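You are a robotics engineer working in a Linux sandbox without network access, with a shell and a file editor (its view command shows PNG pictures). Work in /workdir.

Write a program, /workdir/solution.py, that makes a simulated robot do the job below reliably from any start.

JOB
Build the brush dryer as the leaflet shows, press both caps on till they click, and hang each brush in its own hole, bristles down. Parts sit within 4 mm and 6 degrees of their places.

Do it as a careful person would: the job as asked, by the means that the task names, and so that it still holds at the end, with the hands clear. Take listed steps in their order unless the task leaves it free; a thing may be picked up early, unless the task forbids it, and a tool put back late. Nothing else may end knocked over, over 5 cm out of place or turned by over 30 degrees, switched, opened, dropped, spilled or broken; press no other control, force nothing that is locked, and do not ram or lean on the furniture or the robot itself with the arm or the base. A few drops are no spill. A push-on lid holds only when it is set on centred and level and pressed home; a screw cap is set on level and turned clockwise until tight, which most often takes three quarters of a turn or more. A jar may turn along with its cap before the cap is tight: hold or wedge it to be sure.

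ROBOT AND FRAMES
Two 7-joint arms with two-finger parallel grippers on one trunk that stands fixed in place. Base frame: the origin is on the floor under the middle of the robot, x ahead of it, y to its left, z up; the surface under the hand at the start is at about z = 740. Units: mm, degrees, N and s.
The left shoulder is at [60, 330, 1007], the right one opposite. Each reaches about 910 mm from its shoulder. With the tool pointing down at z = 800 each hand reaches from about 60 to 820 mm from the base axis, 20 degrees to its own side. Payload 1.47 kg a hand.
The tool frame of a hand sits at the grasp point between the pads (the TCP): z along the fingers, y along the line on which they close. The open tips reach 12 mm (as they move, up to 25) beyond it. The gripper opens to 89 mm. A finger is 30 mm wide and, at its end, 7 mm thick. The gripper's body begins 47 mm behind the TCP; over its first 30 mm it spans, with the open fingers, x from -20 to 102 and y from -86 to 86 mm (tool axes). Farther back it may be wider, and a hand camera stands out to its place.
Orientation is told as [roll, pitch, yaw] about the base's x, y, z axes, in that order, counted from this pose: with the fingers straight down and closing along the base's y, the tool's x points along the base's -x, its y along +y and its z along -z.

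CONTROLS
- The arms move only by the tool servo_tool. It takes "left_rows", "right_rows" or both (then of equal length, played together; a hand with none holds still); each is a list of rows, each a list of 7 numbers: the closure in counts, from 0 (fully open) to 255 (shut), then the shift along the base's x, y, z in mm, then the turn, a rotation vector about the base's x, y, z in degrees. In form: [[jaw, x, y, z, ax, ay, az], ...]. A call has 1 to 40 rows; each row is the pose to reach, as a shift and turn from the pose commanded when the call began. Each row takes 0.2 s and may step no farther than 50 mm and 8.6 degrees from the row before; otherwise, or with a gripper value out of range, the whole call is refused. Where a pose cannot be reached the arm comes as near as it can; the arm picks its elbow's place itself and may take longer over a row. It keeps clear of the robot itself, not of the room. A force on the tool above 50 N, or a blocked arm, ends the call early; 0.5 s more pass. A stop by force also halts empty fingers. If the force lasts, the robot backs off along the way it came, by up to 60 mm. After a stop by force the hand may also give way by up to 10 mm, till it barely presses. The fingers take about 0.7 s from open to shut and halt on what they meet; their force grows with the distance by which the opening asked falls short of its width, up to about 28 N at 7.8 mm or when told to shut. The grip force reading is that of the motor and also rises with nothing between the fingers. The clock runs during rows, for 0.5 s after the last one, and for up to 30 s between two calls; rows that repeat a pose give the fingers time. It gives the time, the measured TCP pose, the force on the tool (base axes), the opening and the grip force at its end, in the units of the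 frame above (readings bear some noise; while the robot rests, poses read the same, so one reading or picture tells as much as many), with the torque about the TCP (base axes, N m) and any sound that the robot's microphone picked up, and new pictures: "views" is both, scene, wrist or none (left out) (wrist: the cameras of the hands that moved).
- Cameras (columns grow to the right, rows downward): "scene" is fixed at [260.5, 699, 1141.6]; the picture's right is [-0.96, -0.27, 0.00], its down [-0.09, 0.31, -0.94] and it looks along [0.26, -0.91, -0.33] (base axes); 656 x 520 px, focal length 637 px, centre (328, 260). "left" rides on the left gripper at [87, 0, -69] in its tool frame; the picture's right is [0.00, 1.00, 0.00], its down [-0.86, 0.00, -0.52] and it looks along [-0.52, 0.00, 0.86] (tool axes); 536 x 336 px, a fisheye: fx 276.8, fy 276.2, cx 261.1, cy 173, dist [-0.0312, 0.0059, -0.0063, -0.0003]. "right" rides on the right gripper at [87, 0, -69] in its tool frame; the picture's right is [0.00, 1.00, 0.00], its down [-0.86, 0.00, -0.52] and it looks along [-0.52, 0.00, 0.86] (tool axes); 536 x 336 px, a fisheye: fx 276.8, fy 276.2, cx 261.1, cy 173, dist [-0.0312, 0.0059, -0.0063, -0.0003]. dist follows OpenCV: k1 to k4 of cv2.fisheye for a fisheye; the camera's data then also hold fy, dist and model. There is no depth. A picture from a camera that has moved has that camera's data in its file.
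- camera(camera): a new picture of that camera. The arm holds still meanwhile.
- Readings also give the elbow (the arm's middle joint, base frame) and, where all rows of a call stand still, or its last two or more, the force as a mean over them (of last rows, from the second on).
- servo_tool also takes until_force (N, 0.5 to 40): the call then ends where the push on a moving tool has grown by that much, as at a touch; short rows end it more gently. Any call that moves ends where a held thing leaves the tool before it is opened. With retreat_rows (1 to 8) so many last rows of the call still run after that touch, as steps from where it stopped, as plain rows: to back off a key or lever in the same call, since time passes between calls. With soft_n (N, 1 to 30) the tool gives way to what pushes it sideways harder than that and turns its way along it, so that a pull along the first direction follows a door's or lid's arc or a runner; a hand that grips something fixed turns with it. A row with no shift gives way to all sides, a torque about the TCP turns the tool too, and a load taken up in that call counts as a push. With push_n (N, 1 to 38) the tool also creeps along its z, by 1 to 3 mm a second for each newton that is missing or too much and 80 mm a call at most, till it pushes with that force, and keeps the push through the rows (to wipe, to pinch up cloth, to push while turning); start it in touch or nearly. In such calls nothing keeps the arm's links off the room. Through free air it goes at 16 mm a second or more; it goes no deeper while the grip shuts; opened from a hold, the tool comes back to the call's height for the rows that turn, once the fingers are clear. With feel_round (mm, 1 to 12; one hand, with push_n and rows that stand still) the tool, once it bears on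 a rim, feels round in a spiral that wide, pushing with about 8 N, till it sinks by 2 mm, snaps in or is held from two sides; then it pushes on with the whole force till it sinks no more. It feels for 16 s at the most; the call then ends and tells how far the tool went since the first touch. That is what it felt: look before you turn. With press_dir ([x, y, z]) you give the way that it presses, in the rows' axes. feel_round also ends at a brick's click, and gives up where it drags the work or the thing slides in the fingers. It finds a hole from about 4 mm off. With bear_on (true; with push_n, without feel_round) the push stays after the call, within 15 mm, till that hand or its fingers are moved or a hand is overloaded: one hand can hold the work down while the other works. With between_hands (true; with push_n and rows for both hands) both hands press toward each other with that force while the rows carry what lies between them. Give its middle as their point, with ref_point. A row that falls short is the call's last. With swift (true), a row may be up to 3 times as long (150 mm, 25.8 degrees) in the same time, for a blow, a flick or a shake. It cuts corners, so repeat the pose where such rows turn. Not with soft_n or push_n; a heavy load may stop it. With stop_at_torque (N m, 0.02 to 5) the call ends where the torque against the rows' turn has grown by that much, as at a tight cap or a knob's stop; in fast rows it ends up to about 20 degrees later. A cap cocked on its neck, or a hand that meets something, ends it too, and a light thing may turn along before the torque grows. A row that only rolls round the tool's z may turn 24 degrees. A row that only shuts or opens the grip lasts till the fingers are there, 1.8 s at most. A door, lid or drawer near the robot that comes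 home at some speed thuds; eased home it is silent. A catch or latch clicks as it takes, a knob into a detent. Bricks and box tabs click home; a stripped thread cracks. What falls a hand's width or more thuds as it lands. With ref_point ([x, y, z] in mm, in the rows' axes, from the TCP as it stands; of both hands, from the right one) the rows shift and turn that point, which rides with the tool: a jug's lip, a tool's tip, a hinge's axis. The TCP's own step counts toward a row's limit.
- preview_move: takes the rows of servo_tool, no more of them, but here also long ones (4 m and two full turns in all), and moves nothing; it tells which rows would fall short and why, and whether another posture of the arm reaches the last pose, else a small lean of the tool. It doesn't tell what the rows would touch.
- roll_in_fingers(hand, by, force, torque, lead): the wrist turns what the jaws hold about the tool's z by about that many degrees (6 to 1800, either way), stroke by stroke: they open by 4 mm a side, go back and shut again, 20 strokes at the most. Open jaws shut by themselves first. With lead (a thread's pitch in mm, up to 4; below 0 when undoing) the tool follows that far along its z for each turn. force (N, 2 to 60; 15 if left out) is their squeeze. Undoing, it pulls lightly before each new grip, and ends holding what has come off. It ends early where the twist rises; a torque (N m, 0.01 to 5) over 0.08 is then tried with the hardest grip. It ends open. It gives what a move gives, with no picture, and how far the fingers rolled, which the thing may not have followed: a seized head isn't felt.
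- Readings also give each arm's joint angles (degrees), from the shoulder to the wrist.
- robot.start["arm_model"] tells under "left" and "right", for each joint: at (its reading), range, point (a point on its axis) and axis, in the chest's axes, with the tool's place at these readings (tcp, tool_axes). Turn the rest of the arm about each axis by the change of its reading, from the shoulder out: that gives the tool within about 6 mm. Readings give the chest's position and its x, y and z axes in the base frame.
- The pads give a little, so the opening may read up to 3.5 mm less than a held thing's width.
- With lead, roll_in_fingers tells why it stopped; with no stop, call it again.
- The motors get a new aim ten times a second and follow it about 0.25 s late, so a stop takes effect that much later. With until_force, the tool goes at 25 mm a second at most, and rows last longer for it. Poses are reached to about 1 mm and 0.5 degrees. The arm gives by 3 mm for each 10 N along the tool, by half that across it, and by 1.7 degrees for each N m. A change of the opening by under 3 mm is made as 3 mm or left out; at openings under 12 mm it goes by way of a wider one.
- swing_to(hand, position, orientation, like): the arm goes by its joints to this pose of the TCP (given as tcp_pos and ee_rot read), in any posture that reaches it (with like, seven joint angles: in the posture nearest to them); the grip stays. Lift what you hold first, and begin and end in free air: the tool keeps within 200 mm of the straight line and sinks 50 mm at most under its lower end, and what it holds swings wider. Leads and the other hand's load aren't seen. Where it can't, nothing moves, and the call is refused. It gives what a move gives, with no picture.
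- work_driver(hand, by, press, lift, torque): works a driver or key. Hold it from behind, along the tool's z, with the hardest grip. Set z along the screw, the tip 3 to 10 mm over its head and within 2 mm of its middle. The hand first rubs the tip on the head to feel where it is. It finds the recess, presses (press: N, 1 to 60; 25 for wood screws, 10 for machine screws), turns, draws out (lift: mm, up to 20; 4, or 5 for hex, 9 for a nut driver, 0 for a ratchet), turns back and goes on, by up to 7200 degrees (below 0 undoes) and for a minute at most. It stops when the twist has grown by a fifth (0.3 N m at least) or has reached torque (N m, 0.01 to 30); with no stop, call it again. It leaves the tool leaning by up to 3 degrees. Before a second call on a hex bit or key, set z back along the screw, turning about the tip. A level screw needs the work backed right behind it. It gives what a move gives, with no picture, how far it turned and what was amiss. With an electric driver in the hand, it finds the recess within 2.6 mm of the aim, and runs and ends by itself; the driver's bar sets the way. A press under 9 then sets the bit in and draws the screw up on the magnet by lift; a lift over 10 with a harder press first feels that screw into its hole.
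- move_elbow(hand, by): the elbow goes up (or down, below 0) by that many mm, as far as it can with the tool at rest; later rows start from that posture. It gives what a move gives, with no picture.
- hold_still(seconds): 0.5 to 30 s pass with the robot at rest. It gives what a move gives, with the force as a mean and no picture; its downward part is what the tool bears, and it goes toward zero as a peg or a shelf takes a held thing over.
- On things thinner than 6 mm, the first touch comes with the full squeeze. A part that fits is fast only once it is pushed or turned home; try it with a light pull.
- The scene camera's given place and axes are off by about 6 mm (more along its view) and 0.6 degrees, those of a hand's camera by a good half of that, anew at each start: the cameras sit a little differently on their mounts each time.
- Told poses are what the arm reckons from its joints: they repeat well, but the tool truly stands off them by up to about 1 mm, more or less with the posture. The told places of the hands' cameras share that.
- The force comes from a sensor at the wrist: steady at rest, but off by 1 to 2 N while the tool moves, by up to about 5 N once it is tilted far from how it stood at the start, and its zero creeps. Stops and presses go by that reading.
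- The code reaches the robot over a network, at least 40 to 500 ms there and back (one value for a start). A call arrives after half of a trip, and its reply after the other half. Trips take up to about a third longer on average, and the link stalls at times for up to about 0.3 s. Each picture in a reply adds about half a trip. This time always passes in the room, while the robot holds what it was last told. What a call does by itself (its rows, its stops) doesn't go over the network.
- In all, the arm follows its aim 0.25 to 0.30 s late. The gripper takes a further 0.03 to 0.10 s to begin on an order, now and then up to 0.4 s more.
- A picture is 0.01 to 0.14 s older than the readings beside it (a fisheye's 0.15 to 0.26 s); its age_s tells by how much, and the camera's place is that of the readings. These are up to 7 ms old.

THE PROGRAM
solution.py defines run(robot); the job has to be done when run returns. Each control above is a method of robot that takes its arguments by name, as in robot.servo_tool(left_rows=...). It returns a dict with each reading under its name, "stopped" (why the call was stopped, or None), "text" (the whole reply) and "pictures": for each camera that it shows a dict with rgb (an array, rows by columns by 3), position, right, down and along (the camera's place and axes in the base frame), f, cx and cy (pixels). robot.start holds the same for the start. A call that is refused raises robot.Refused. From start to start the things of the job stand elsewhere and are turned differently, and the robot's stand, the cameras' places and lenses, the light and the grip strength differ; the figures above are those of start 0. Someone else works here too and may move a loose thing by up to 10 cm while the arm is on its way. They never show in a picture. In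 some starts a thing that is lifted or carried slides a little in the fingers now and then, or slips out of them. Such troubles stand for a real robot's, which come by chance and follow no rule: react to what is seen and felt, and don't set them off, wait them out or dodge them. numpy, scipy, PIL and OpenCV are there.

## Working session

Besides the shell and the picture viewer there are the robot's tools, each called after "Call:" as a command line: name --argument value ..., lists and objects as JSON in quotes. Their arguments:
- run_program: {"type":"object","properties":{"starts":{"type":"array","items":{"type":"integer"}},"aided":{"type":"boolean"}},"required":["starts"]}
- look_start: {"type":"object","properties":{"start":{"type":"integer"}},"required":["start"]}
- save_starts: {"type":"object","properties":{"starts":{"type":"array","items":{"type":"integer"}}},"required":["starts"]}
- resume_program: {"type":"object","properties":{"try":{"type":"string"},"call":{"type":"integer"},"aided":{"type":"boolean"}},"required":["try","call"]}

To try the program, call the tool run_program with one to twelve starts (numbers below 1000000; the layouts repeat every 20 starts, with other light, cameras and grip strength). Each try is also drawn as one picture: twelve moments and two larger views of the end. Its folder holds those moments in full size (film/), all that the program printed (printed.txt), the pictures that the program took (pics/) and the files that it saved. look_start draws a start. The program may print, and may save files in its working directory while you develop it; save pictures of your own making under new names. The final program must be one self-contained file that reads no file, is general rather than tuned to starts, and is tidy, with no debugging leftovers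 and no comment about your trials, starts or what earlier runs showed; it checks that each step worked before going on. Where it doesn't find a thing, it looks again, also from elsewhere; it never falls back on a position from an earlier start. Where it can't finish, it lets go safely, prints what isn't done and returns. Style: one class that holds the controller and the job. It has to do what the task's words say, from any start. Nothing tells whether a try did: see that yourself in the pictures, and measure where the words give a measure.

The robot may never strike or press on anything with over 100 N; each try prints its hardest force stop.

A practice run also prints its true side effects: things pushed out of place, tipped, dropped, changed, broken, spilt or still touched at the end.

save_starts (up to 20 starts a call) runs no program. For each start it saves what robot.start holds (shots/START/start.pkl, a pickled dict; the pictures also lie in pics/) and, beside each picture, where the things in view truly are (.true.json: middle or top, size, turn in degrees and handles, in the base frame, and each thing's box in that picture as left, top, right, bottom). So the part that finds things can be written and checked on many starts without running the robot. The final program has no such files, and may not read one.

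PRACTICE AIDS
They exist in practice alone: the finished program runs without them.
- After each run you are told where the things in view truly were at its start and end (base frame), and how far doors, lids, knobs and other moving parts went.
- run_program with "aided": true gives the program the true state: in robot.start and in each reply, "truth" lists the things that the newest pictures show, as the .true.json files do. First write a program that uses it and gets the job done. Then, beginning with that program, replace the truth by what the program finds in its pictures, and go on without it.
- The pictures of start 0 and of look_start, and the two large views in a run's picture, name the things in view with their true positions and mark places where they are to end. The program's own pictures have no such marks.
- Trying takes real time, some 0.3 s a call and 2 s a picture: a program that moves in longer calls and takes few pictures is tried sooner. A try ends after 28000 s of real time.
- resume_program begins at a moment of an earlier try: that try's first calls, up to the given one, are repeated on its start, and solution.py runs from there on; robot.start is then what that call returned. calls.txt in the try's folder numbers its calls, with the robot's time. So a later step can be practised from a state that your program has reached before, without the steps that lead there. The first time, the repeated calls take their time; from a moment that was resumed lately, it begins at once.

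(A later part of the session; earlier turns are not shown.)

Call:
run_program --starts '[1,2,5,7,9,13]' --aided true

```text
start 1: the program ran to its end; ended at 382 s after 188 calls; force stops 0; side effects: none; picture: runs/011_start1/film.png
truly, at the start (base frame, mm): brush rail middle [430.0, -55.0, 765.0], turned -90.0 degrees; square post middle [364.0, 30.0, 802.0], turned -90.0 degrees; square post middle [364.0, -140.0, 802.0], turned -90.0 degrees; pink blush brush middle [450.0, -262.0, 769.0], turned -90.0 degrees; black buffing brush middle [453.0, 196.0, 768.0], turned -90.0 degrees; teal contour brush middle [452.0, 112.0, 767.0], turned -90.0 degrees; red concealer brush middle [455.0, -304.0, 766.0], turned -90.0 degrees; purple blending brush middle [454.0, 154.0, 765.0], turned -90.0 degrees; yellow liner brush middle [458.0, -220.0, 764.0], turned -90.0 degrees; post cap middle [289.0, -123.0, 749.0], turned 106.0 degrees; post cap middle [282.0, -167.0, 749.0], turned 150.0 degrees; green work board middle [468.0, -55.0, 756.0], turned -90.0 degrees; dryer foot middle [523.0, -55.0, 761.0], turned -90.0 degrees; dryer leaflet middle [736.0, -29.0, 873.0], turned -87.0 degrees
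truly, at the end (base frame, mm): brush rail middle [524.0, -55.0, 845.0], turned -90.0 degrees; square post middle [524.0, 63.0, 808.0], turned -90.0 degrees; square post middle [524.0, -173.0, 808.0], turned -90.0 degrees; pink blush brush middle [525.0, 33.0, 866.0], turned -92.0 degrees; black buffing brush middle [524.0, -2.0, 869.0], turned -88.0 degrees; teal contour brush middle [524.0, -37.0, 868.0], turned -72.0 degrees; red concealer brush middle [524.0, -72.0, 870.0], turned -102.0 degrees; purple blending brush middle [524.0, -108.0, 870.0], turned -97.0 degrees; yellow liner brush middle [523.0, -142.0, 873.0], turned -117.0 degrees; post cap middle [524.0, 63.0, 861.0], turned 106.0 degrees; post cap middle [524.0, -173.0, 861.0], turned 150.0 degrees; green work board middle [468.0, -55.0, 756.0], turned -90.0 degrees; dryer foot middle [524.0, -55.0, 761.0], turned -90.0 degrees
)]
     >> stopped in row 28 (left hand): the force on the tool changed by as much as was asked; the commanded pose now lies on the row's line, as far along as the tool got
ins t 329.4 [508.0, -108.8, 895.1] err [0.5 0.1 0. ] [-0.  -0.  -0.1] F [-0.3, 0.4, -0.2] T [0.06, -0.11, -0.02] gap 14.1 27.4
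open t 331.0 [507.8, -109.0, 895.2] err [ 0.3 -0.1  0.1] [-0.  -0.  -0.1] F [-0.3, 0.0, -0.9] T [0.05, -0.1, -0.02] gap 20.8 0.1
  glide left 21 [ -0. -42.  -0. 144.  -0.  78.  -0.] 0.0 -> [17.7, -43.4, -13.1, 143.4, -8.8, 79.3, 9.5] [ 0.  -0.3  0.2] box [ 330.  -79. 1011.] [ 499.  341. 1039.]
  swing left [ -0. -42.  -0. 144.  -0.  78.  -0.] 0.0 -> [0.0, -42.0, -0.1, 143.5, 0.2, 78.6, -0.3] [-0.1 -0.1  0.6]
at yellow t 346.1 [479.6, -224.1, 778.9] err [ 0.2  0.  -0.6] [ 0.1 -0.1 -0.1] F [1.1, -0.4, -0.3] T [0.06, 0.15, 0.03] gap 34.0 0.0
grip t 348.2 [479.4, -224.2, 779.1] err [ 0.  -0.1 -0.4] [ 0.1 -0.2 -0.1] F [1.0, -0.3, 0.0] T [0.05, 0.15, 0.03] gap 12.4 28.3
  glide right 21 [  48.  -25.   -3.  164. -127.   63.  148.] 0.0 -> [-1.7, -33.7, 45.6, 161.2, -124.9, 44.1, 163.2] [-0.2  0.1 -0.3] box [ 409. -343.  954.] [ 475. -142. 1022.]
   truth [('yellow liner brush', [469.0, -143.0, 1000.0], -117.0, 0)]
above t 360.2 [507.7, -142.6, 969.9] err [ 0.3 -0.1 -0.1] [ 0.4 -0.2  0.1] F [1.9, 0.9, -0.6] T [0.0, -0.08, -0.14] gap 12.4 28.1
   truth [('yellow liner brush', [523.0, -143.0, 948.0], -117.0, 0)]
     >> stopped in row 28 (right hand): the force on the tool changed by as much as was asked; the commanded pose now lies on the row's line, as far along as the tool got
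ins t 367.0 [507.7, -142.1, 895.4] err [0.3 0.4 0. ] [ 0.4 -0.1  0.1] F [2.0, 1.1, -0.5] T [-0.01, -0.15, -0.18] gap 12.4 28.0
open t 368.6 [507.7, -142.2, 895.4] err [0.3 0.3 0. ] [ 0.4 -0.2  0.1] F [2.1, 1.2, -1.0] T [0.0, -0.14, -0.19] gap 19.9 0.0
  glide right 20 [ -0. -42.  -0. 144.  -0.  78.  -0.] 0.0 -> [14.5, -43.5, -10.7, 144.0, -7.4, 78.6, 8.2] [-0.3  0.2 -0.1] box [ 330. -391. 1015.] [ 467. -168. 1084.]
  swing right [ -0. -42.  -0. 144.  -0.  78.  -0.] 0.0 -> [0.0, -41.9, 0.0, 143.6, 0.0, 78.4, -0.2] [ 0.3 -0.2  0.2]
end 378.3 rail[524, -55, 845]-90/0 pink[525, 33, 866]-92/0 blac[524, -2, 869]-88/0 teal[524, -37, 868]-72/0 red [524, -72, 870]-102/0 purp[524, -108, 870]-97/0 yell[523, -142, 873]-117/0
end 381.5 rail[524, -55, 845]-90/0 pink[525, 33, 866]-92/0 blac[524, -2, 869]-88/0 teal[524, -37, 868]-72/0 red [524, -72, 870]-102/0 purp[524, -108, 870]-97/0 yell[523, -142, 873]-117/0

start 2: the program ran to its end; ended at 378 s after 188 calls; force stops 0; side effects: none; picture: runs/011_start2/film.png
truly, at the start (base frame, mm): brush rail middle [530.0, 45.0, 765.0], turned -90.0 degrees; square post middle [464.0, 130.0, 802.0], turned -90.0 degrees; square post middle [464.0, -40.0, 802.0], turned -90.0 degrees; pink blush brush middle [550.0, -162.0, 769.0], turned -90.0 degrees; black buffing brush middle [553.0, 296.0, 768.0], turned -90.0 degrees; teal contour brush middle [552.0, 212.0, 767.0], turned -90.0 degrees; red concealer brush middle [555.0, -204.0, 766.0], turned -90.0 degrees; purple blending brush middle [554.0, 254.0, 765.0], turned -90.0 degrees; yellow liner brush middle [558.0, -120.0, 764.0], turned -90.0 degrees; post cap middle [404.0, -124.0, 749.0], turned -84.0 degrees; post cap middle [409.0, 244.0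, 749.0], turned 92.0 degrees; green work board middle [568.0, 45.0, 756.0], turned -90.0 degrees; dryer foot middle [623.0, 45.0, 761.0], turned -90.0 degrees; dryer leaflet middle [858.0, 36.0, 873.0], turned -95.0 degrees
truly, at the end (base frame, mm): brush rail middle [624.0, 46.0, 845.0], turned -90.0 degrees; square post middle [624.0, 163.0, 808.0], turned -90.0 degrees; square post middle [624.0, -72.0, 808.0], turned -89.0 degrees; pink blush brush middle [624.0, 134.0, 866.0], turned -93.0 degrees; black buffing brush middle [625.0, 98.0, 869.0], turned -89.0 degrees; teal contour brush middle [624.0, 63.0, 868.0], turned -74.0 degrees; red concealer brush middle [623.0, 28.0, 870.0], turned -102.0 degrees; purple blending brush middle [624.0, -8.0, 870.0], turned -97.0 degrees; post cap middle [764.0, 204.0, 749.0], turned 34.0 degrees
 [623.0, -7.0, 946.0], -96.0, 0)]
     >> stopped in row 28 (left hand): the force on the tool changed by as much as was asked; the commanded pose now lies on the row's line, as far along as the tool got
ins t 323.6 [608.4, -9.1, 894.8] err [ 0.9 -0.2  0. ] [ 0. -0.  0.] F [-0.8, 0.5, 1.4] T [-0.02, 0.12, -0.07] gap 14.0 27.8
open t 325.2 [606.8, -8.8, 894.8] err [-0.7  0.1  0. ] [ 0. -0.  0.] F [-0.3, 0.7, 0.7] T [-0.02, 0.11, -0.12] gap 20.8 0.0
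  glide left 20 [  0. -42.   0. 144.  -0.  78.   0.] 0.0 -> [26.9, -45.4, -19.4, 143.3, -14.1, 80.6, 15.3] [-0.5 -0.1  0. ] box [ 330.   25. 1012.] [ 562.  367. 1049.]
  swing left [  0. -42.   0. 144.  -0.  78.   0.] 0.0 -> [0.1, -42.1, 0.1, 143.7, -0.1, 78.4, 0.2] [-0.1 -0.6  0.1]
at yellow t 342.6 [579.6, -123.9, 780.5] err [0.2 0.2 1. ] [-0.1  0.  -0.1] F [0.6, -0.5, 0.0] T [0.09, 0.08, 0.02] gap 34.1 0.2
grip t 344.6 [579.6, -124.2, 779.3] err [ 0.2 -0.1 -0.2] [-0.1 -0.  -0. ] F [0.3, -1.7, 0.2] T [0.02, 0.07, 0.06] gap 12.5 27.7
  glide right 19 [  47.    3.   -2.  136. -127.   63.  149.] 0.0 -> [27.5, 3.2, 17.8, 136.5, -127.8, 63.4, 148.4] [0.1 0.6 0. ] box [ 522. -241.  954.] [ 578.  -42. 1022.]
   truth [('yellow liner brush', [569.0, -41.0, 999.0], -116.0, 0)]
above t 356.6 [607.9, -41.8, 969.8] err [ 0.5  0.7 -0.2] [-0.  -0.   0.1] F [-0.8, -2.5, 2.7] T [0.07, 0.46, 0.35] gap 12.5 27.5
   truth [('yellow liner brush', [623.0, -42.0, 948.0], -116.0, 0)]
     >> stopped in row 28 (right hand): the force on the tool changed by as much as was asked; the commanded pose now lies on the row's line, as far along as the tool got
ins t 363.3 [608.3, -41.6, 895.5] err [0.9 0.9 0. ] [-0.  -0.   0.1] F [-0.7, -2.3, 3.6] T [0.07, 0.42, 0.31] gap 12.5 27.9
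open t 364.9 [608.2, -41.6, 895.5] err [0.8 0.9 0. ] [-0.  -0.   0.1] F [-1.0, -2.4, 2.7] T [0.07, 0.42, 0.33] gap 20.0 0.1
  glide right 20 [ -0. -42.  -0. 144.  -0.  78.  -0.] 0.0 -> [28.0, -45.7, -20.1, 143.4, -14.5, 80.5, 16.4] [ 0.   0.8 -0.1] box [ 330. -388. 1011.] [ 560.  -78. 1057.]
  swing right [ -0. -42.  -0. 144.  -0.  78.  -0.] 0.0 -> [-0.1, -42.1, 0.2, 143.7, 0.1, 78.2, -0.1] [ 0.1  0.5 -0.1]
end 374.4 rail[624, 46, 845]-90/0 pink[624, 134, 866]-93/0 blac[625, 98, 869]-89/0 teal[624, 63, 868]-74/0 red [623, 28, 870]-102/0 purp[624, -8, 870]-97/0 yell[624, -41, 873]-116/0
end 377.4 rail[624, 46, 845]-90/0 pink[624, 134, 866]-93/0 blac[625, 98, 869]-89/0 teal[624, 63, 868]-74/0 red [623, 28, 870]-102/0 purp[624, -8, 870]-97/0 yell[624, -41, 873]-116/0

start 5: the program ran to its end; ended at 395 s after 188 calls; force stops 0; side effects: none; picture: runs/011_start5/film.png
truly, at the start (base frame, mm): brush rail middle [580.0, -105.0, 765.0], turned -90.0 degrees; square post middle [514.0, -20.0, 802.0], turned -90.0 degrees; square post middle [514.0, -190.0, 802.0], turned -90.0 degrees; pink blush brush middle [600.0, -312.0, 769.0], turned -90.0 degrees; black buffing brush middle [603.0, 146.0, 768.0], turned -90.0 degrees; teal contour brush middle [602.0, 62.0, 767.0], turned -90.0 degrees; red concealer brush middle [605.0, -354.0, 766.0], turned -90.0 degrees; purple blending brush middle [604.0, 104.0, 765.0], turned -90.0 degrees; yellow liner brush middle [608.0, -270.0, 764.0], turned -90.0 degrees; post cap middle [453.0, -253.0, 749.0], turned -105.0 degrees; post cap middle [482.0, 66.0, 756.0], turned 40.0 degrees; green work board middle [618.0, -105.0, 756.0], turned -90.0 degrees; dryer foot middle [673.0, -105.0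, 761.0], turned -90.0 degrees
truly, at the end (base frame, mm): brush rail middle [621.0, -103.0, 760.0], turned -90.0 degrees; square post middle [674.0, 13.0, 808.0], turned -90.0 degrees; pink blush brush middle [740.0, -46.0, 763.0], turned 92.0 degrees; black buffing brush middle [634.0, -67.0, 782.0], turned -110.0 degrees; teal contour brush middle [661.0, -40.0, 784.0], turned -162.0 degrees; red concealer brush middle [676.0, -122.0, 833.0], turned -101.0 degrees; purple blending brush middle [631.0, -166.0, 780.0], turned -79.0 degrees; yellow liner brush middle [737.0, -182.0, 758.0], turned -67.0 degrees; post cap middle [444.0, -230.0, 749.0], turned -170.0 degrees; post cap middle [674.0, 13.0, 861.0], turned 40.0 degrees
 0.3] [ 0.1 -0.1 -0.1] F [0.2, 0.4, -0.3] T [-0.04, 0.02, 0.04] gap 34.0 0.0
grip t 320.4 [628.9, 104.1, 781.5] err [-0.5  0.1  0.5] [ 0.1 -0.1 -0.1] F [0.1, -0.4, -0.3] T [0.0, 0.02, 0.03] gap 14.4 28.3
  glide left 16 [  58.   36.   -1.   90. -107.   67.  130.] 0.0 -> [60.3, 36.4, -4.6, 90.0, -105.9, 65.8, 130.2] [0.8 0.2 0.7] box [ 593. -158.  972.] [ 645.  107. 1022.]
   truth [('purple blending brush', [621.0, -156.0, 997.0], -97.0, 1)]
above t 331.4 [657.1, -158.8, 970.6] err [-0.4  0.1  0.6] [ 0.1  0.  -0.2] F [0.4, 0.0, -0.3] T [0.04, -0.01, 0.02] gap 14.0 28.0
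   truth [('purple blending brush', [675.0, -157.0, 945.0], -96.0, 1)]
ins t 338.2 [657.7, -159.1, 888.3] err [ 0.2 -0.2  0.3] [ 0.  -0.  -0.3] F [0.6, 0.2, -0.7] T [0.04, -0.08, -0.01] gap 14.0 27.8
open t 339.8 [657.6, -159.1, 888.3] err [ 0.1 -0.2  0.3] [ 0.1  0.  -0.3] F [0.5, 0.3, -0.6] T [0.04, -0.09, -0.02] gap 21.2 0.1
  glide left 19 [ -0. -42.  -0. 144.  -0.  78.  -0.] 0.0 -> [36.2, -48.0, -25.5, 143.0, -19.1, 82.4, 21.0] [ 0.1 -0.2 -0.2] box [ 330. -126. 1020.] [ 632.  342. 1058.]
  swing left [ -0. -42.  -0. 144.  -0.  78.  -0.] 0.0 -> [-0.1, -42.0, 0.1, 143.6, 0.1, 78.4, 0.0] [ 0.3 -0.5  0. ]
at yellow t 357.1 [629.1, -274.2, 779.5] err [-0.3 -0.1  0. ] [ 0.1 -0.1  0. ] F [0.2, -0.1, 0.2] T [0.02, 0.01, 0.0] gap 34.0 0.0
grip t 359.1 [629.3, -274.6, 780.2] err [-0.1 -0.5  0.7] [-0.  -0.1 -0. ] F [0.1, -1.3, 0.1] T [0.07, 0.01, -0.03] gap 12.4 27.2
  glide right 23 [  25.   -3.   -3.  142. -153.   52.  162.] 0.0 -> [21.9, -3.3, -0.8, 142.4, -153.2, 52.2, 163.0] [ 0.1  0.4 -0.1] box [ 557. -433.  969.] [ 630. -192. 1043.]
   truth [('yellow liner brush', [620.0, -192.0, 1000.0], -117.0, 1)]
above t 371.5 [657.7, -192.6, 969.9] err [ 0.3 -0.1 -0.1] [0.1 0.1 0.1] F [0.2, 0.5, -0.1] T [0.02, -0.01, -0.06] gap 12.4 27.5
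   truth [('yellow liner brush', [674.0, -192.0, 948.0], -117.0, 1)]
ins t 378.3 [658.1, -192.4, 887.9] err [ 0.7  0.1 -0.1] [0.1 0.  0.1] F [0.3, 0.2, 0.0] T [0.02, 0.02, -0.03] gap 12.4 28.1
open t 379.9 [658.1, -192.4, 888.1] err [0.7 0.1 0.1] [0.1 0.  0. ] F [0.3, 0.2, 0.0] T [0.01, -0.02, -0.02] gap 20.0 0.1
  glide right 21 [  0. -42.   0. 144.   0.  78.   0.] 0.0 -> [34.1, -47.0, -24.4, 142.7, -17.7, 82.1, 19.3] [ 0.3 -0.4  0.4] box [ 330. -450. 1012.] [ 600. -222. 1075.]
  swing right [  0. -42.   0. 144.   0.  78.   0.] 0.0 -> [0.0, -41.8, -0.1, 143.6, -0.1, 78.4, -0.2] [ 0.6 -0.5 -0.1]
end 391.5 red [676, -122, 833]-101/0
end 394.7 red [676, -122, 833]-101/0

start 7: the program ran to its end; ended at 342 s after 188 calls; force stops 0; side effects: none; picture: runs/011_start7/film.png
truly, at the start (base frame, mm): brush rail middle [380.0, 95.0, 765.0], turned -90.0 degrees; square post middle [314.0, 180.0, 802.0], turned -90.0 degrees; square post middle [314.0, 10.0, 802.0], turned -90.0 degrees; pink blush brush middle [400.0, -112.0, 769.0], turned -90.0 degrees; black buffing brush middle [403.0, 346.0, 768.0], turned -90.0 degrees; teal contour brush middle [402.0, 262.0, 767.0], turned -90.0 degrees; red concealer brush middle [405.0, -154.0, 766.0], turned -90.0 degrees; purple blending brush middle [404.0, 304.0, 765.0], turned -90.0 degrees; yellow liner brush middle [408.0, -70.0, 764.0], turned -90.0 degrees; post cap middle [262.0, 110.0, 749.0], turned 108.0 degrees; post cap middle [252.0, 43.0, 749.0], turned 129.0 degrees; dryer foot middle [473.0, 95.0, 761.0], turned -90.0 degrees; green work board middle [418.0, 95.0, 756.0], turned -90.0 degrees; dryer leaflet middle [726.0, 48.0, 873.0], turned -94.0 degrees
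truly, at the end (base frame, mm): brush rail middle [474.0, 95.0, 845.0], turned -90.0 degrees; square post middle [474.0, 213.0, 808.0], turned -90.0 degrees; square post middle [474.0, -23.0, 808.0], turned -90.0 degrees; pink blush brush middle [474.0, 183.0, 866.0], turned -91.0 degrees; black buffing brush middle [474.0, 148.0, 869.0], turned -90.0 degrees; teal contour brush middle [474.0, 113.0, 868.0], turned -74.0 degrees; red concealer brush middle [473.0, 77.0, 870.0], turned -101.0 degrees; purple blending brush middle [474.0, 43.0, 870.0], turned -97.0 degrees; yellow liner brush middle [474.0, 7.0, 873.0], turned -115.0 degrees; post cap middle [474.0, 213.0, 861.0], turned 108.0 degrees; post cap middle [474.0, -23.0, 861.0], turned 129.0 degrees; green work board middle [418.0, 95.0, 756.0], turned -90.0 degrees; dryer foot middle [474.0, 95.0, 761.0], turned -90.0 degrees
ding brush', [474.0, 43.0, 945.0], -97.0, 0)]
     >> stopped in row 28 (left hand): the force on the tool changed by as much as was asked; the commanded pose now lies on the row's line, as far along as the tool got
ins t 292.0 [458.5, 41.2, 894.8] err [1.  0.1 0. ] [-0.  -0.  -0.3] F [-1.3, 1.0, -1.9] T [0.05, -0.33, -0.17] gap 13.9 27.4
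open t 293.5 [458.5, 41.1, 894.8] err [ 1. -0.  0.] [-0.  -0.  -0.3] F [-1.1, 1.0, -2.1] T [0.05, -0.33, -0.17] gap 20.9 0.0
  glide left 19 [ -0. -42.  -0. 144.  -0.  78.  -0.] 0.0 -> [14.9, -42.8, -11.1, 143.4, -7.5, 79.0, 8.2] [0.8 0.  0.3] box [ 330.   68. 1017.] [ 434.  344. 1063.]
  swing left [ -0. -42.  -0. 144.  -0.  78.  -0.] 0.0 -> [0.1, -41.9, -0.2, 143.5, 0.1, 78.5, -0.1] [ 0.6 -0.1  0.6]
at yellow t 308.8 [430.1, -73.4, 779.4] err [ 0.7  0.7 -0.1] [-0.  -0.   0.1] F [0.2, -0.3, 0.5] T [0.04, 0.03, 0.02] gap 34.1 0.0
grip t 310.6 [429.6, -73.8, 779.6] err [0.2 0.3 0.1] [-0.  -0.   0.1] F [0.4, 0.0, 0.7] T [0.02, 0.04, 0.0] gap 12.5 27.9
  glide right 19 [  73.   -4.   -1.  145. -105.   79.  143.] 0.0 -> [-8.1, -16.2, 76.5, 144.5, -98.2, 64.5, 145.5] [ 0.1 -0.2 -0.2] box [ 365. -177.  941.] [ 426.    8. 1022.]
   truth [('yellow liner brush', [419.0, 7.0, 1000.0], -115.0, 0)]
above t 321.1 [457.7, 7.9, 969.8] err [ 0.3  0.4 -0.2] [-0.  -0.  -0.2] F [-0.8, -0.3, -1.1] T [0.0, -0.17, 0.06] gap 12.5 27.9
   truth [('yellow liner brush', [473.0, 7.0, 948.0], -115.0, 0)]
     >> stopped in row 28 (right hand): the force on the tool changed by as much as was asked; the commanded pose now lies on the row's line, as far along as the tool got
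ins t 327.5 [458.1, 7.4, 895.1] err [ 0.7 -0.1  0. ] [-0.  -0.  -0.2] F [-0.9, 0.1, -0.4] T [0.02, -0.19, 0.05] gap 12.5 27.9
open t 329.2 [458.0, 7.5, 895.0] err [ 0.6 -0.  -0.1] [-0.  -0.  -0.1] F [-0.7, -0.2, -1.1] T [0.0, -0.19, 0.05] gap 19.9 0.1
  glide right 25 [  0. -42.   0. 144.  -0.  78.   0.] 0.0 -> [-6.3, -42.4, 4.9, 143.7, 3.1, 78.3, -3.3] [0.3 0.3 0.5] box [ 327. -370.  971.] [ 443.  -14. 1020.]
  swing right [  0. -42.   0. 144.  -0.  78.   0.] 0.0 -> [-1.1, -41.9, 0.7, 143.5, 0.6, 78.4, -0.6] [0.3 0.1 0.3]
end 338.9 rail[474, 95, 845]-90/0 pink[474, 183, 866]-91/0 blac[474, 148, 869]-90/0 teal[474, 113, 868]-74/0 red [473, 77, 870]-101/0 purp[474, 43, 870]-97/0 yell[474, 7, 873]-115/0
end 341.8 rail[474, 95, 845]-90/0 pink[474, 183, 866]-91/0 blac[474, 148, 869]-90/0 teal[474, 113, 868]-74/0 red [473, 77, 870]-101/0 purp[474, 43, 870]-97/0 yell[474, 7, 873]-115/0

start 9: the program ran to its end; ended at 360 s after 188 calls; force stops 0; side effects: dryer teal does not stay where it was left; picture: runs/011_start9/film.png
truly, at the start (base frame, mm): brush rail middle [530.0, 45.0, 765.0], turned -90.0 degrees; square post middle [464.0, 130.0, 802.0], turned -90.0 degrees; square post middle [464.0, -40.0, 802.0], turned -90.0 degrees; pink blush brush middle [550.0, -162.0, 769.0], turned -90.0 degrees; black buffing brush middle [553.0, 296.0, 768.0], turned -90.0 degrees; teal contour brush middle [552.0, 212.0, 767.0], turned -90.0 degrees; red concealer brush middle [555.0, -204.0, 766.0], turned -90.0 degrees; purple blending brush middle [554.0, 254.0, 765.0], turned -90.0 degrees; yellow liner brush middle [558.0, -120.0, 764.0], turned -90.0 degrees; post cap middle [410.0, 265.0, 749.0], turned -89.0 degrees; post cap middle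 [447.0, -97.0, 756.0], turned 75.0 degrees; green work board middle [568.0, 45.0, 756.0], turned -90.0 degrees; dryer foot middle [623.0, 45.0, 761.0], turned -90.0 degrees
truly, at the end (base frame, mm): brush rail middle [624.0, 45.0, 845.0], turned -90.0 degrees; square post middle [624.0, 163.0, 808.0], turned -89.0 degrees; square post middle [624.0, -73.0, 808.0], turned -90.0 degrees; pink blush brush middle [453.0, -6.0, 759.0], turned 109.0 degrees; black buffing brush middle [624.0, 97.0, 869.0], turned -36.0 degrees; teal contour brush middle [624.0, 62.0, 868.0], turned 78.0 degrees; red concealer brush middle [624.0, 27.0, 871.0], turned -157.0 degrees; purple blending brush middle [624.0, -8.0, 870.0], turned -10.0 degrees; yellow liner brush middle [623.0, -42.0, 874.0], turned -34.0 degrees; post cap middle [540.0, 67.0, 758.0], turned 93.0 degrees; post cap middle [624.0, -73.0, 861.0], turned 76.0 degrees
4.0 27.9
   truth [('purple blending brush', [624.0, -8.0, 945.0], -96.0, 0)]
     >> stopped in row 28 (left hand): the force on the tool changed by as much as was asked; the commanded pose now lies on the row's line, as far along as the tool got
ins t 310.1 [608.1, -9.3, 895.6] err [ 0.6 -0.4  0. ] [ 0.  -0.  -0.1] F [-0.7, 2.1, 2.4] T [0.0, 0.24, -0.28] gap 14.0 28.1
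open t 311.6 [608.0, -9.3, 895.6] err [ 0.5 -0.4  0. ] [ 0.  -0.  -0.1] F [-0.1, 1.7, 1.6] T [-0.01, 0.23, -0.27] gap 20.9 0.0
  glide left 20 [  0. -42.   0. 144.   0.  78.   0.] 0.0 -> [27.2, -45.0, -19.8, 143.0, -13.8, 80.5, 15.4] [ 1.  -0.6  0.1] box [ 330.   25. 1012.] [ 562.  367. 1050.]
  swing left [  0. -42.   0. 144.   0.  78.   0.] 0.0 -> [-0.1, -41.8, -0.2, 143.5, 0.1, 78.5, 0.0] [0.6 0.7 0.1]
at yellow t 326.7 [580.0, -123.6, 779.4] err [ 0.6  0.5 -0.1] [-0.3 -0.   0.2] F [-0.3, 0.6, -0.1] T [-0.09, -0.03, 0.01] gap 34.0 0.0
grip t 328.6 [579.7, -123.7, 779.5] err [0.3 0.4 0. ] [-0.3 -0.   0.2] F [-0.3, 0.3, -0.2] T [-0.02, -0.06, 0.0] gap 12.4 27.7
  glide right 19 [  47.    3.   -2.  136. -127.   63.  149.] 0.0 -> [27.7, 3.4, 17.8, 136.3, -127.2, 63.6, 148.1] [ 0.3  0.6 -0.2] box [ 522. -241.  954.] [ 578.  -42. 1022.]
   truth [('yellow liner brush', [570.0, -43.0, 1000.0], -116.0, 0)]
above t 339.2 [607.3, -41.9, 970.3] err [-0.1  0.6  0.3] [-0.  -0.  -0.1] F [-0.5, -1.1, 0.2] T [0.03, 0.14, 0.15] gap 12.4 28.0
   truth [('yellow liner brush', [625.0, -43.0, 949.0], -117.0, 0)]
     >> stopped in row 28 (right hand): the force on the tool changed by as much as was asked; the commanded pose now lies on the row's line, as far along as the tool got
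ins t 345.8 [607.7, -41.8, 895.3] err [0.3 0.7 0. ] [ 0.  -0.1 -0.1] F [-0.9, -1.4, 1.3] T [0.03, 0.18, 0.17] gap 12.4 27.9
open t 347.7 [607.7, -41.8, 895.2] err [ 0.3  0.7 -0.1] [ 0.  -0.1 -0.2] F [-0.5, -1.2, 0.5] T [0.04, 0.18, 0.16] gap 20.0 0.0
  glide right 20 [ -0. -42.  -0. 144.  -0.  78.  -0.] 0.0 -> [27.9, -45.3, -20.2, 143.1, -14.4, 80.7, 15.7] [ 0.   0.2 -0.6] box [ 330. -388. 1011.] [ 560.  -78. 1057.]
  swing right [ -0. -42.  -0. 144.  -0.  78.  -0.] 0.0 -> [0.0, -42.0, 0.0, 143.6, 0.0, 78.4, 0.0] [-0.1  0.3 -0.2]
end 356.9 rail[628, 46, 845]-90/3 blac[631, 98, 870]-3/8 teal[630, 63, 869]77/7 red [631, 27, 871]143/8 purp[631, -7, 871]-65/7 yell[631, -42, 874]-35/7
end 359.8 rail[624, 45, 845]-90/0 blac[623, 97, 869]-36/1 teal[624, 63, 868]78/2 red [623, 27, 871]-157/2 purp[624, -8, 870]-10/1 yell[625, -43, 874]-34/3

start 13: the program ran to its end; ended at 389 s after 188 calls; force stops 0; side effects: none; picture: runs/011_start13/film.png
truly, at the start (base frame, mm): brush rail middle [480.0, 95.0, 765.0], turned -90.0 degrees; square post middle [414.0, 180.0, 802.0], turned -90.0 degrees; square post middle [414.0, 10.0, 802.0], turned -90.0 degrees; pink blush brush middle [500.0, -112.0, 769.0], turned -90.0 degrees; black buffing brush middle [503.0, 346.0, 768.0], turned -90.0 degrees; teal contour brush middle [502.0, 262.0, 767.0], turned -90.0 degrees; red concealer brush middle [505.0, -154.0, 766.0], turned -90.0 degrees; purple blending brush middle [504.0, 304.0, 765.0], turned -90.0 degrees; yellow liner brush middle [508.0, -70.0, 764.0], turned -90.0 degrees; post cap middle [351.0, 170.0, 749.0], turned 117.0 degrees; post cap middle [348.0, 62.0, 749.0], turned 92.0 degrees; green work board middle [518.0, 95.0,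 756.0], turned -90.0 degrees; dryer foot middle [573.0, 95.0, 761.0], turned -90.0 degrees
truly, at the end (base frame, mm): brush rail middle [574.0, 95.0, 845.0], turned -90.0 degrees; square post middle [574.0, 213.0, 808.0], turned -90.0 degrees; square post middle [574.0, -22.0, 808.0], turned -90.0 degrees; pink blush brush middle [575.0, 183.0, 866.0], turned -90.0 degrees; black buffing brush middle [574.0, 148.0, 869.0], turned -89.0 degrees; teal contour brush middle [574.0, 113.0, 868.0], turned -75.0 degrees; red concealer brush middle [574.0, 78.0, 870.0], turned -101.0 degrees; purple blending brush middle [574.0, 42.0, 870.0], turned -96.0 degrees; yellow liner brush middle [574.0, 7.0, 873.0], turned -117.0 degrees; post cap middle [574.0, 213.0, 861.0], turned 117.0 degrees; green work board middle [518.0, 95.0, 756.0], turned -90.0 degrees; dryer foot middle [574.0, 96.0, 761.0], turned -90.0 degrees
, 43.0, 946.0], -96.0, 0)]
     >> stopped in row 28 (left hand): the force on the tool changed by as much as was asked; the commanded pose now lies on the row's line, as far along as the tool got
ins t 334.5 [558.0, 40.4, 895.0] err [ 0.5 -0.7  0. ] [ 0.2 -0.1  0.3] F [0.2, 0.1, 0.5] T [0.02, -0.07, -0.03] gap 14.0 27.5
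open t 336.1 [557.5, 41.2, 895.0] err [0.  0.1 0. ] [ 0.2 -0.1  0.2] F [0.0, -0.1, 0.7] T [0.01, -0.01, -0.01] gap 20.8 0.0
  glide left 20 [ -0. -42.  -0. 144.  -0.  78.  -0.] 0.0 -> [20.1, -43.8, -14.6, 143.5, -10.2, 79.4, 11.1] [ 0.3 -0.9 -0.4] box [ 330.   72. 1007.] [ 514.  373. 1043.]
  swing left [ -0. -42.  -0. 144.  -0.  78.  -0.] 0.0 -> [0.1, -42.0, -0.1, 143.6, -0.1, 78.4, -0.1] [0.1 0.2 0.1]
at yellow t 353.6 [529.2, -74.0, 779.8] err [-0.2  0.1  0.3] [-0.3  0.1  0.3] F [-0.3, 0.1, -0.2] T [0.0, -0.05, 0.0] gap 34.0 0.1
grip t 355.7 [529.1, -74.4, 779.8] err [-0.3 -0.3  0.3] [-0.3  0.1  0.3] F [-0.4, -0.7, -0.1] T [-0.01, -0.04, -0.02] gap 12.4 27.6
  glide right 19 [  58.    4.   -2.  136. -117.   69.  145.] 0.0 -> [27.2, 4.5, 29.5, 135.7, -117.6, 70.4, 143.5] [0.2 0.8 0.3] box [ 472. -179.  947.] [ 527.    8. 1022.]
   truth [('yellow liner brush', [520.0, 8.0, 1001.0], -116.0, 0)]
above t 367.2 [557.8, 6.7, 970.1] err [ 0.4 -0.8  0.1] [-0.2  0.3 -0.2] F [1.1, 0.4, -0.9] T [0.08, -0.13, -0.09] gap 12.4 27.7
   truth [('yellow liner brush', [574.0, 7.0, 949.0], -116.0, 0)]
     >> stopped in row 28 (right hand): the force on the tool changed by as much as was asked; the commanded pose now lies on the row's line, as far along as the tool got
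ins t 374.1 [558.0, 7.2, 894.9] err [ 0.6 -0.3  0. ] [-0.  -0.  -0.2] F [1.0, 0.4, -1.0] T [0.09, -0.19, -0.08] gap 12.4 28.3
open t 375.8 [558.0, 7.1, 895.0] err [ 0.6 -0.4  0.1] [-0.  -0.  -0.2] F [0.8, 0.0, -1.1] T [0.09, -0.17, -0.03] gap 20.0 0.2
  glide right 20 [  0. -42.   0. 144.   0.  78.   0.] 0.0 -> [24.1, -44.4, -17.4, 143.2, -12.5, 80.3, 13.4] [-0.2  0.   0.1] box [ 330. -367. 1009.] [ 523.  -28. 1047.]
  swing right [  0. -42.   0. 144.   0.  78.   0.] 0.0 -> [-0.1, -42.3, 0.0, 143.9, 0.0, 78.2, -0.3] [-0.3 -0.1 -0.2]
end 385.4 rail[574, 95, 845]-90/0 pink[575, 183, 866]-90/0 blac[574, 148, 869]-89/0 teal[574, 113, 868]-75/0 red [574, 78, 870]-101/0 purp[574, 42, 870]-96/0 yell[574, 7, 873]-117/0
end 388.5 rail[574, 95, 845]-90/0 pink[575, 183, 866]-90/0 blac[574, 148, 869]-89/0 teal[574, 113, 868]-75/0 red [574, 78, 870]-101/0 purp[574, 42, 870]-96/0 yell[574, 7, 873]-117/0
```

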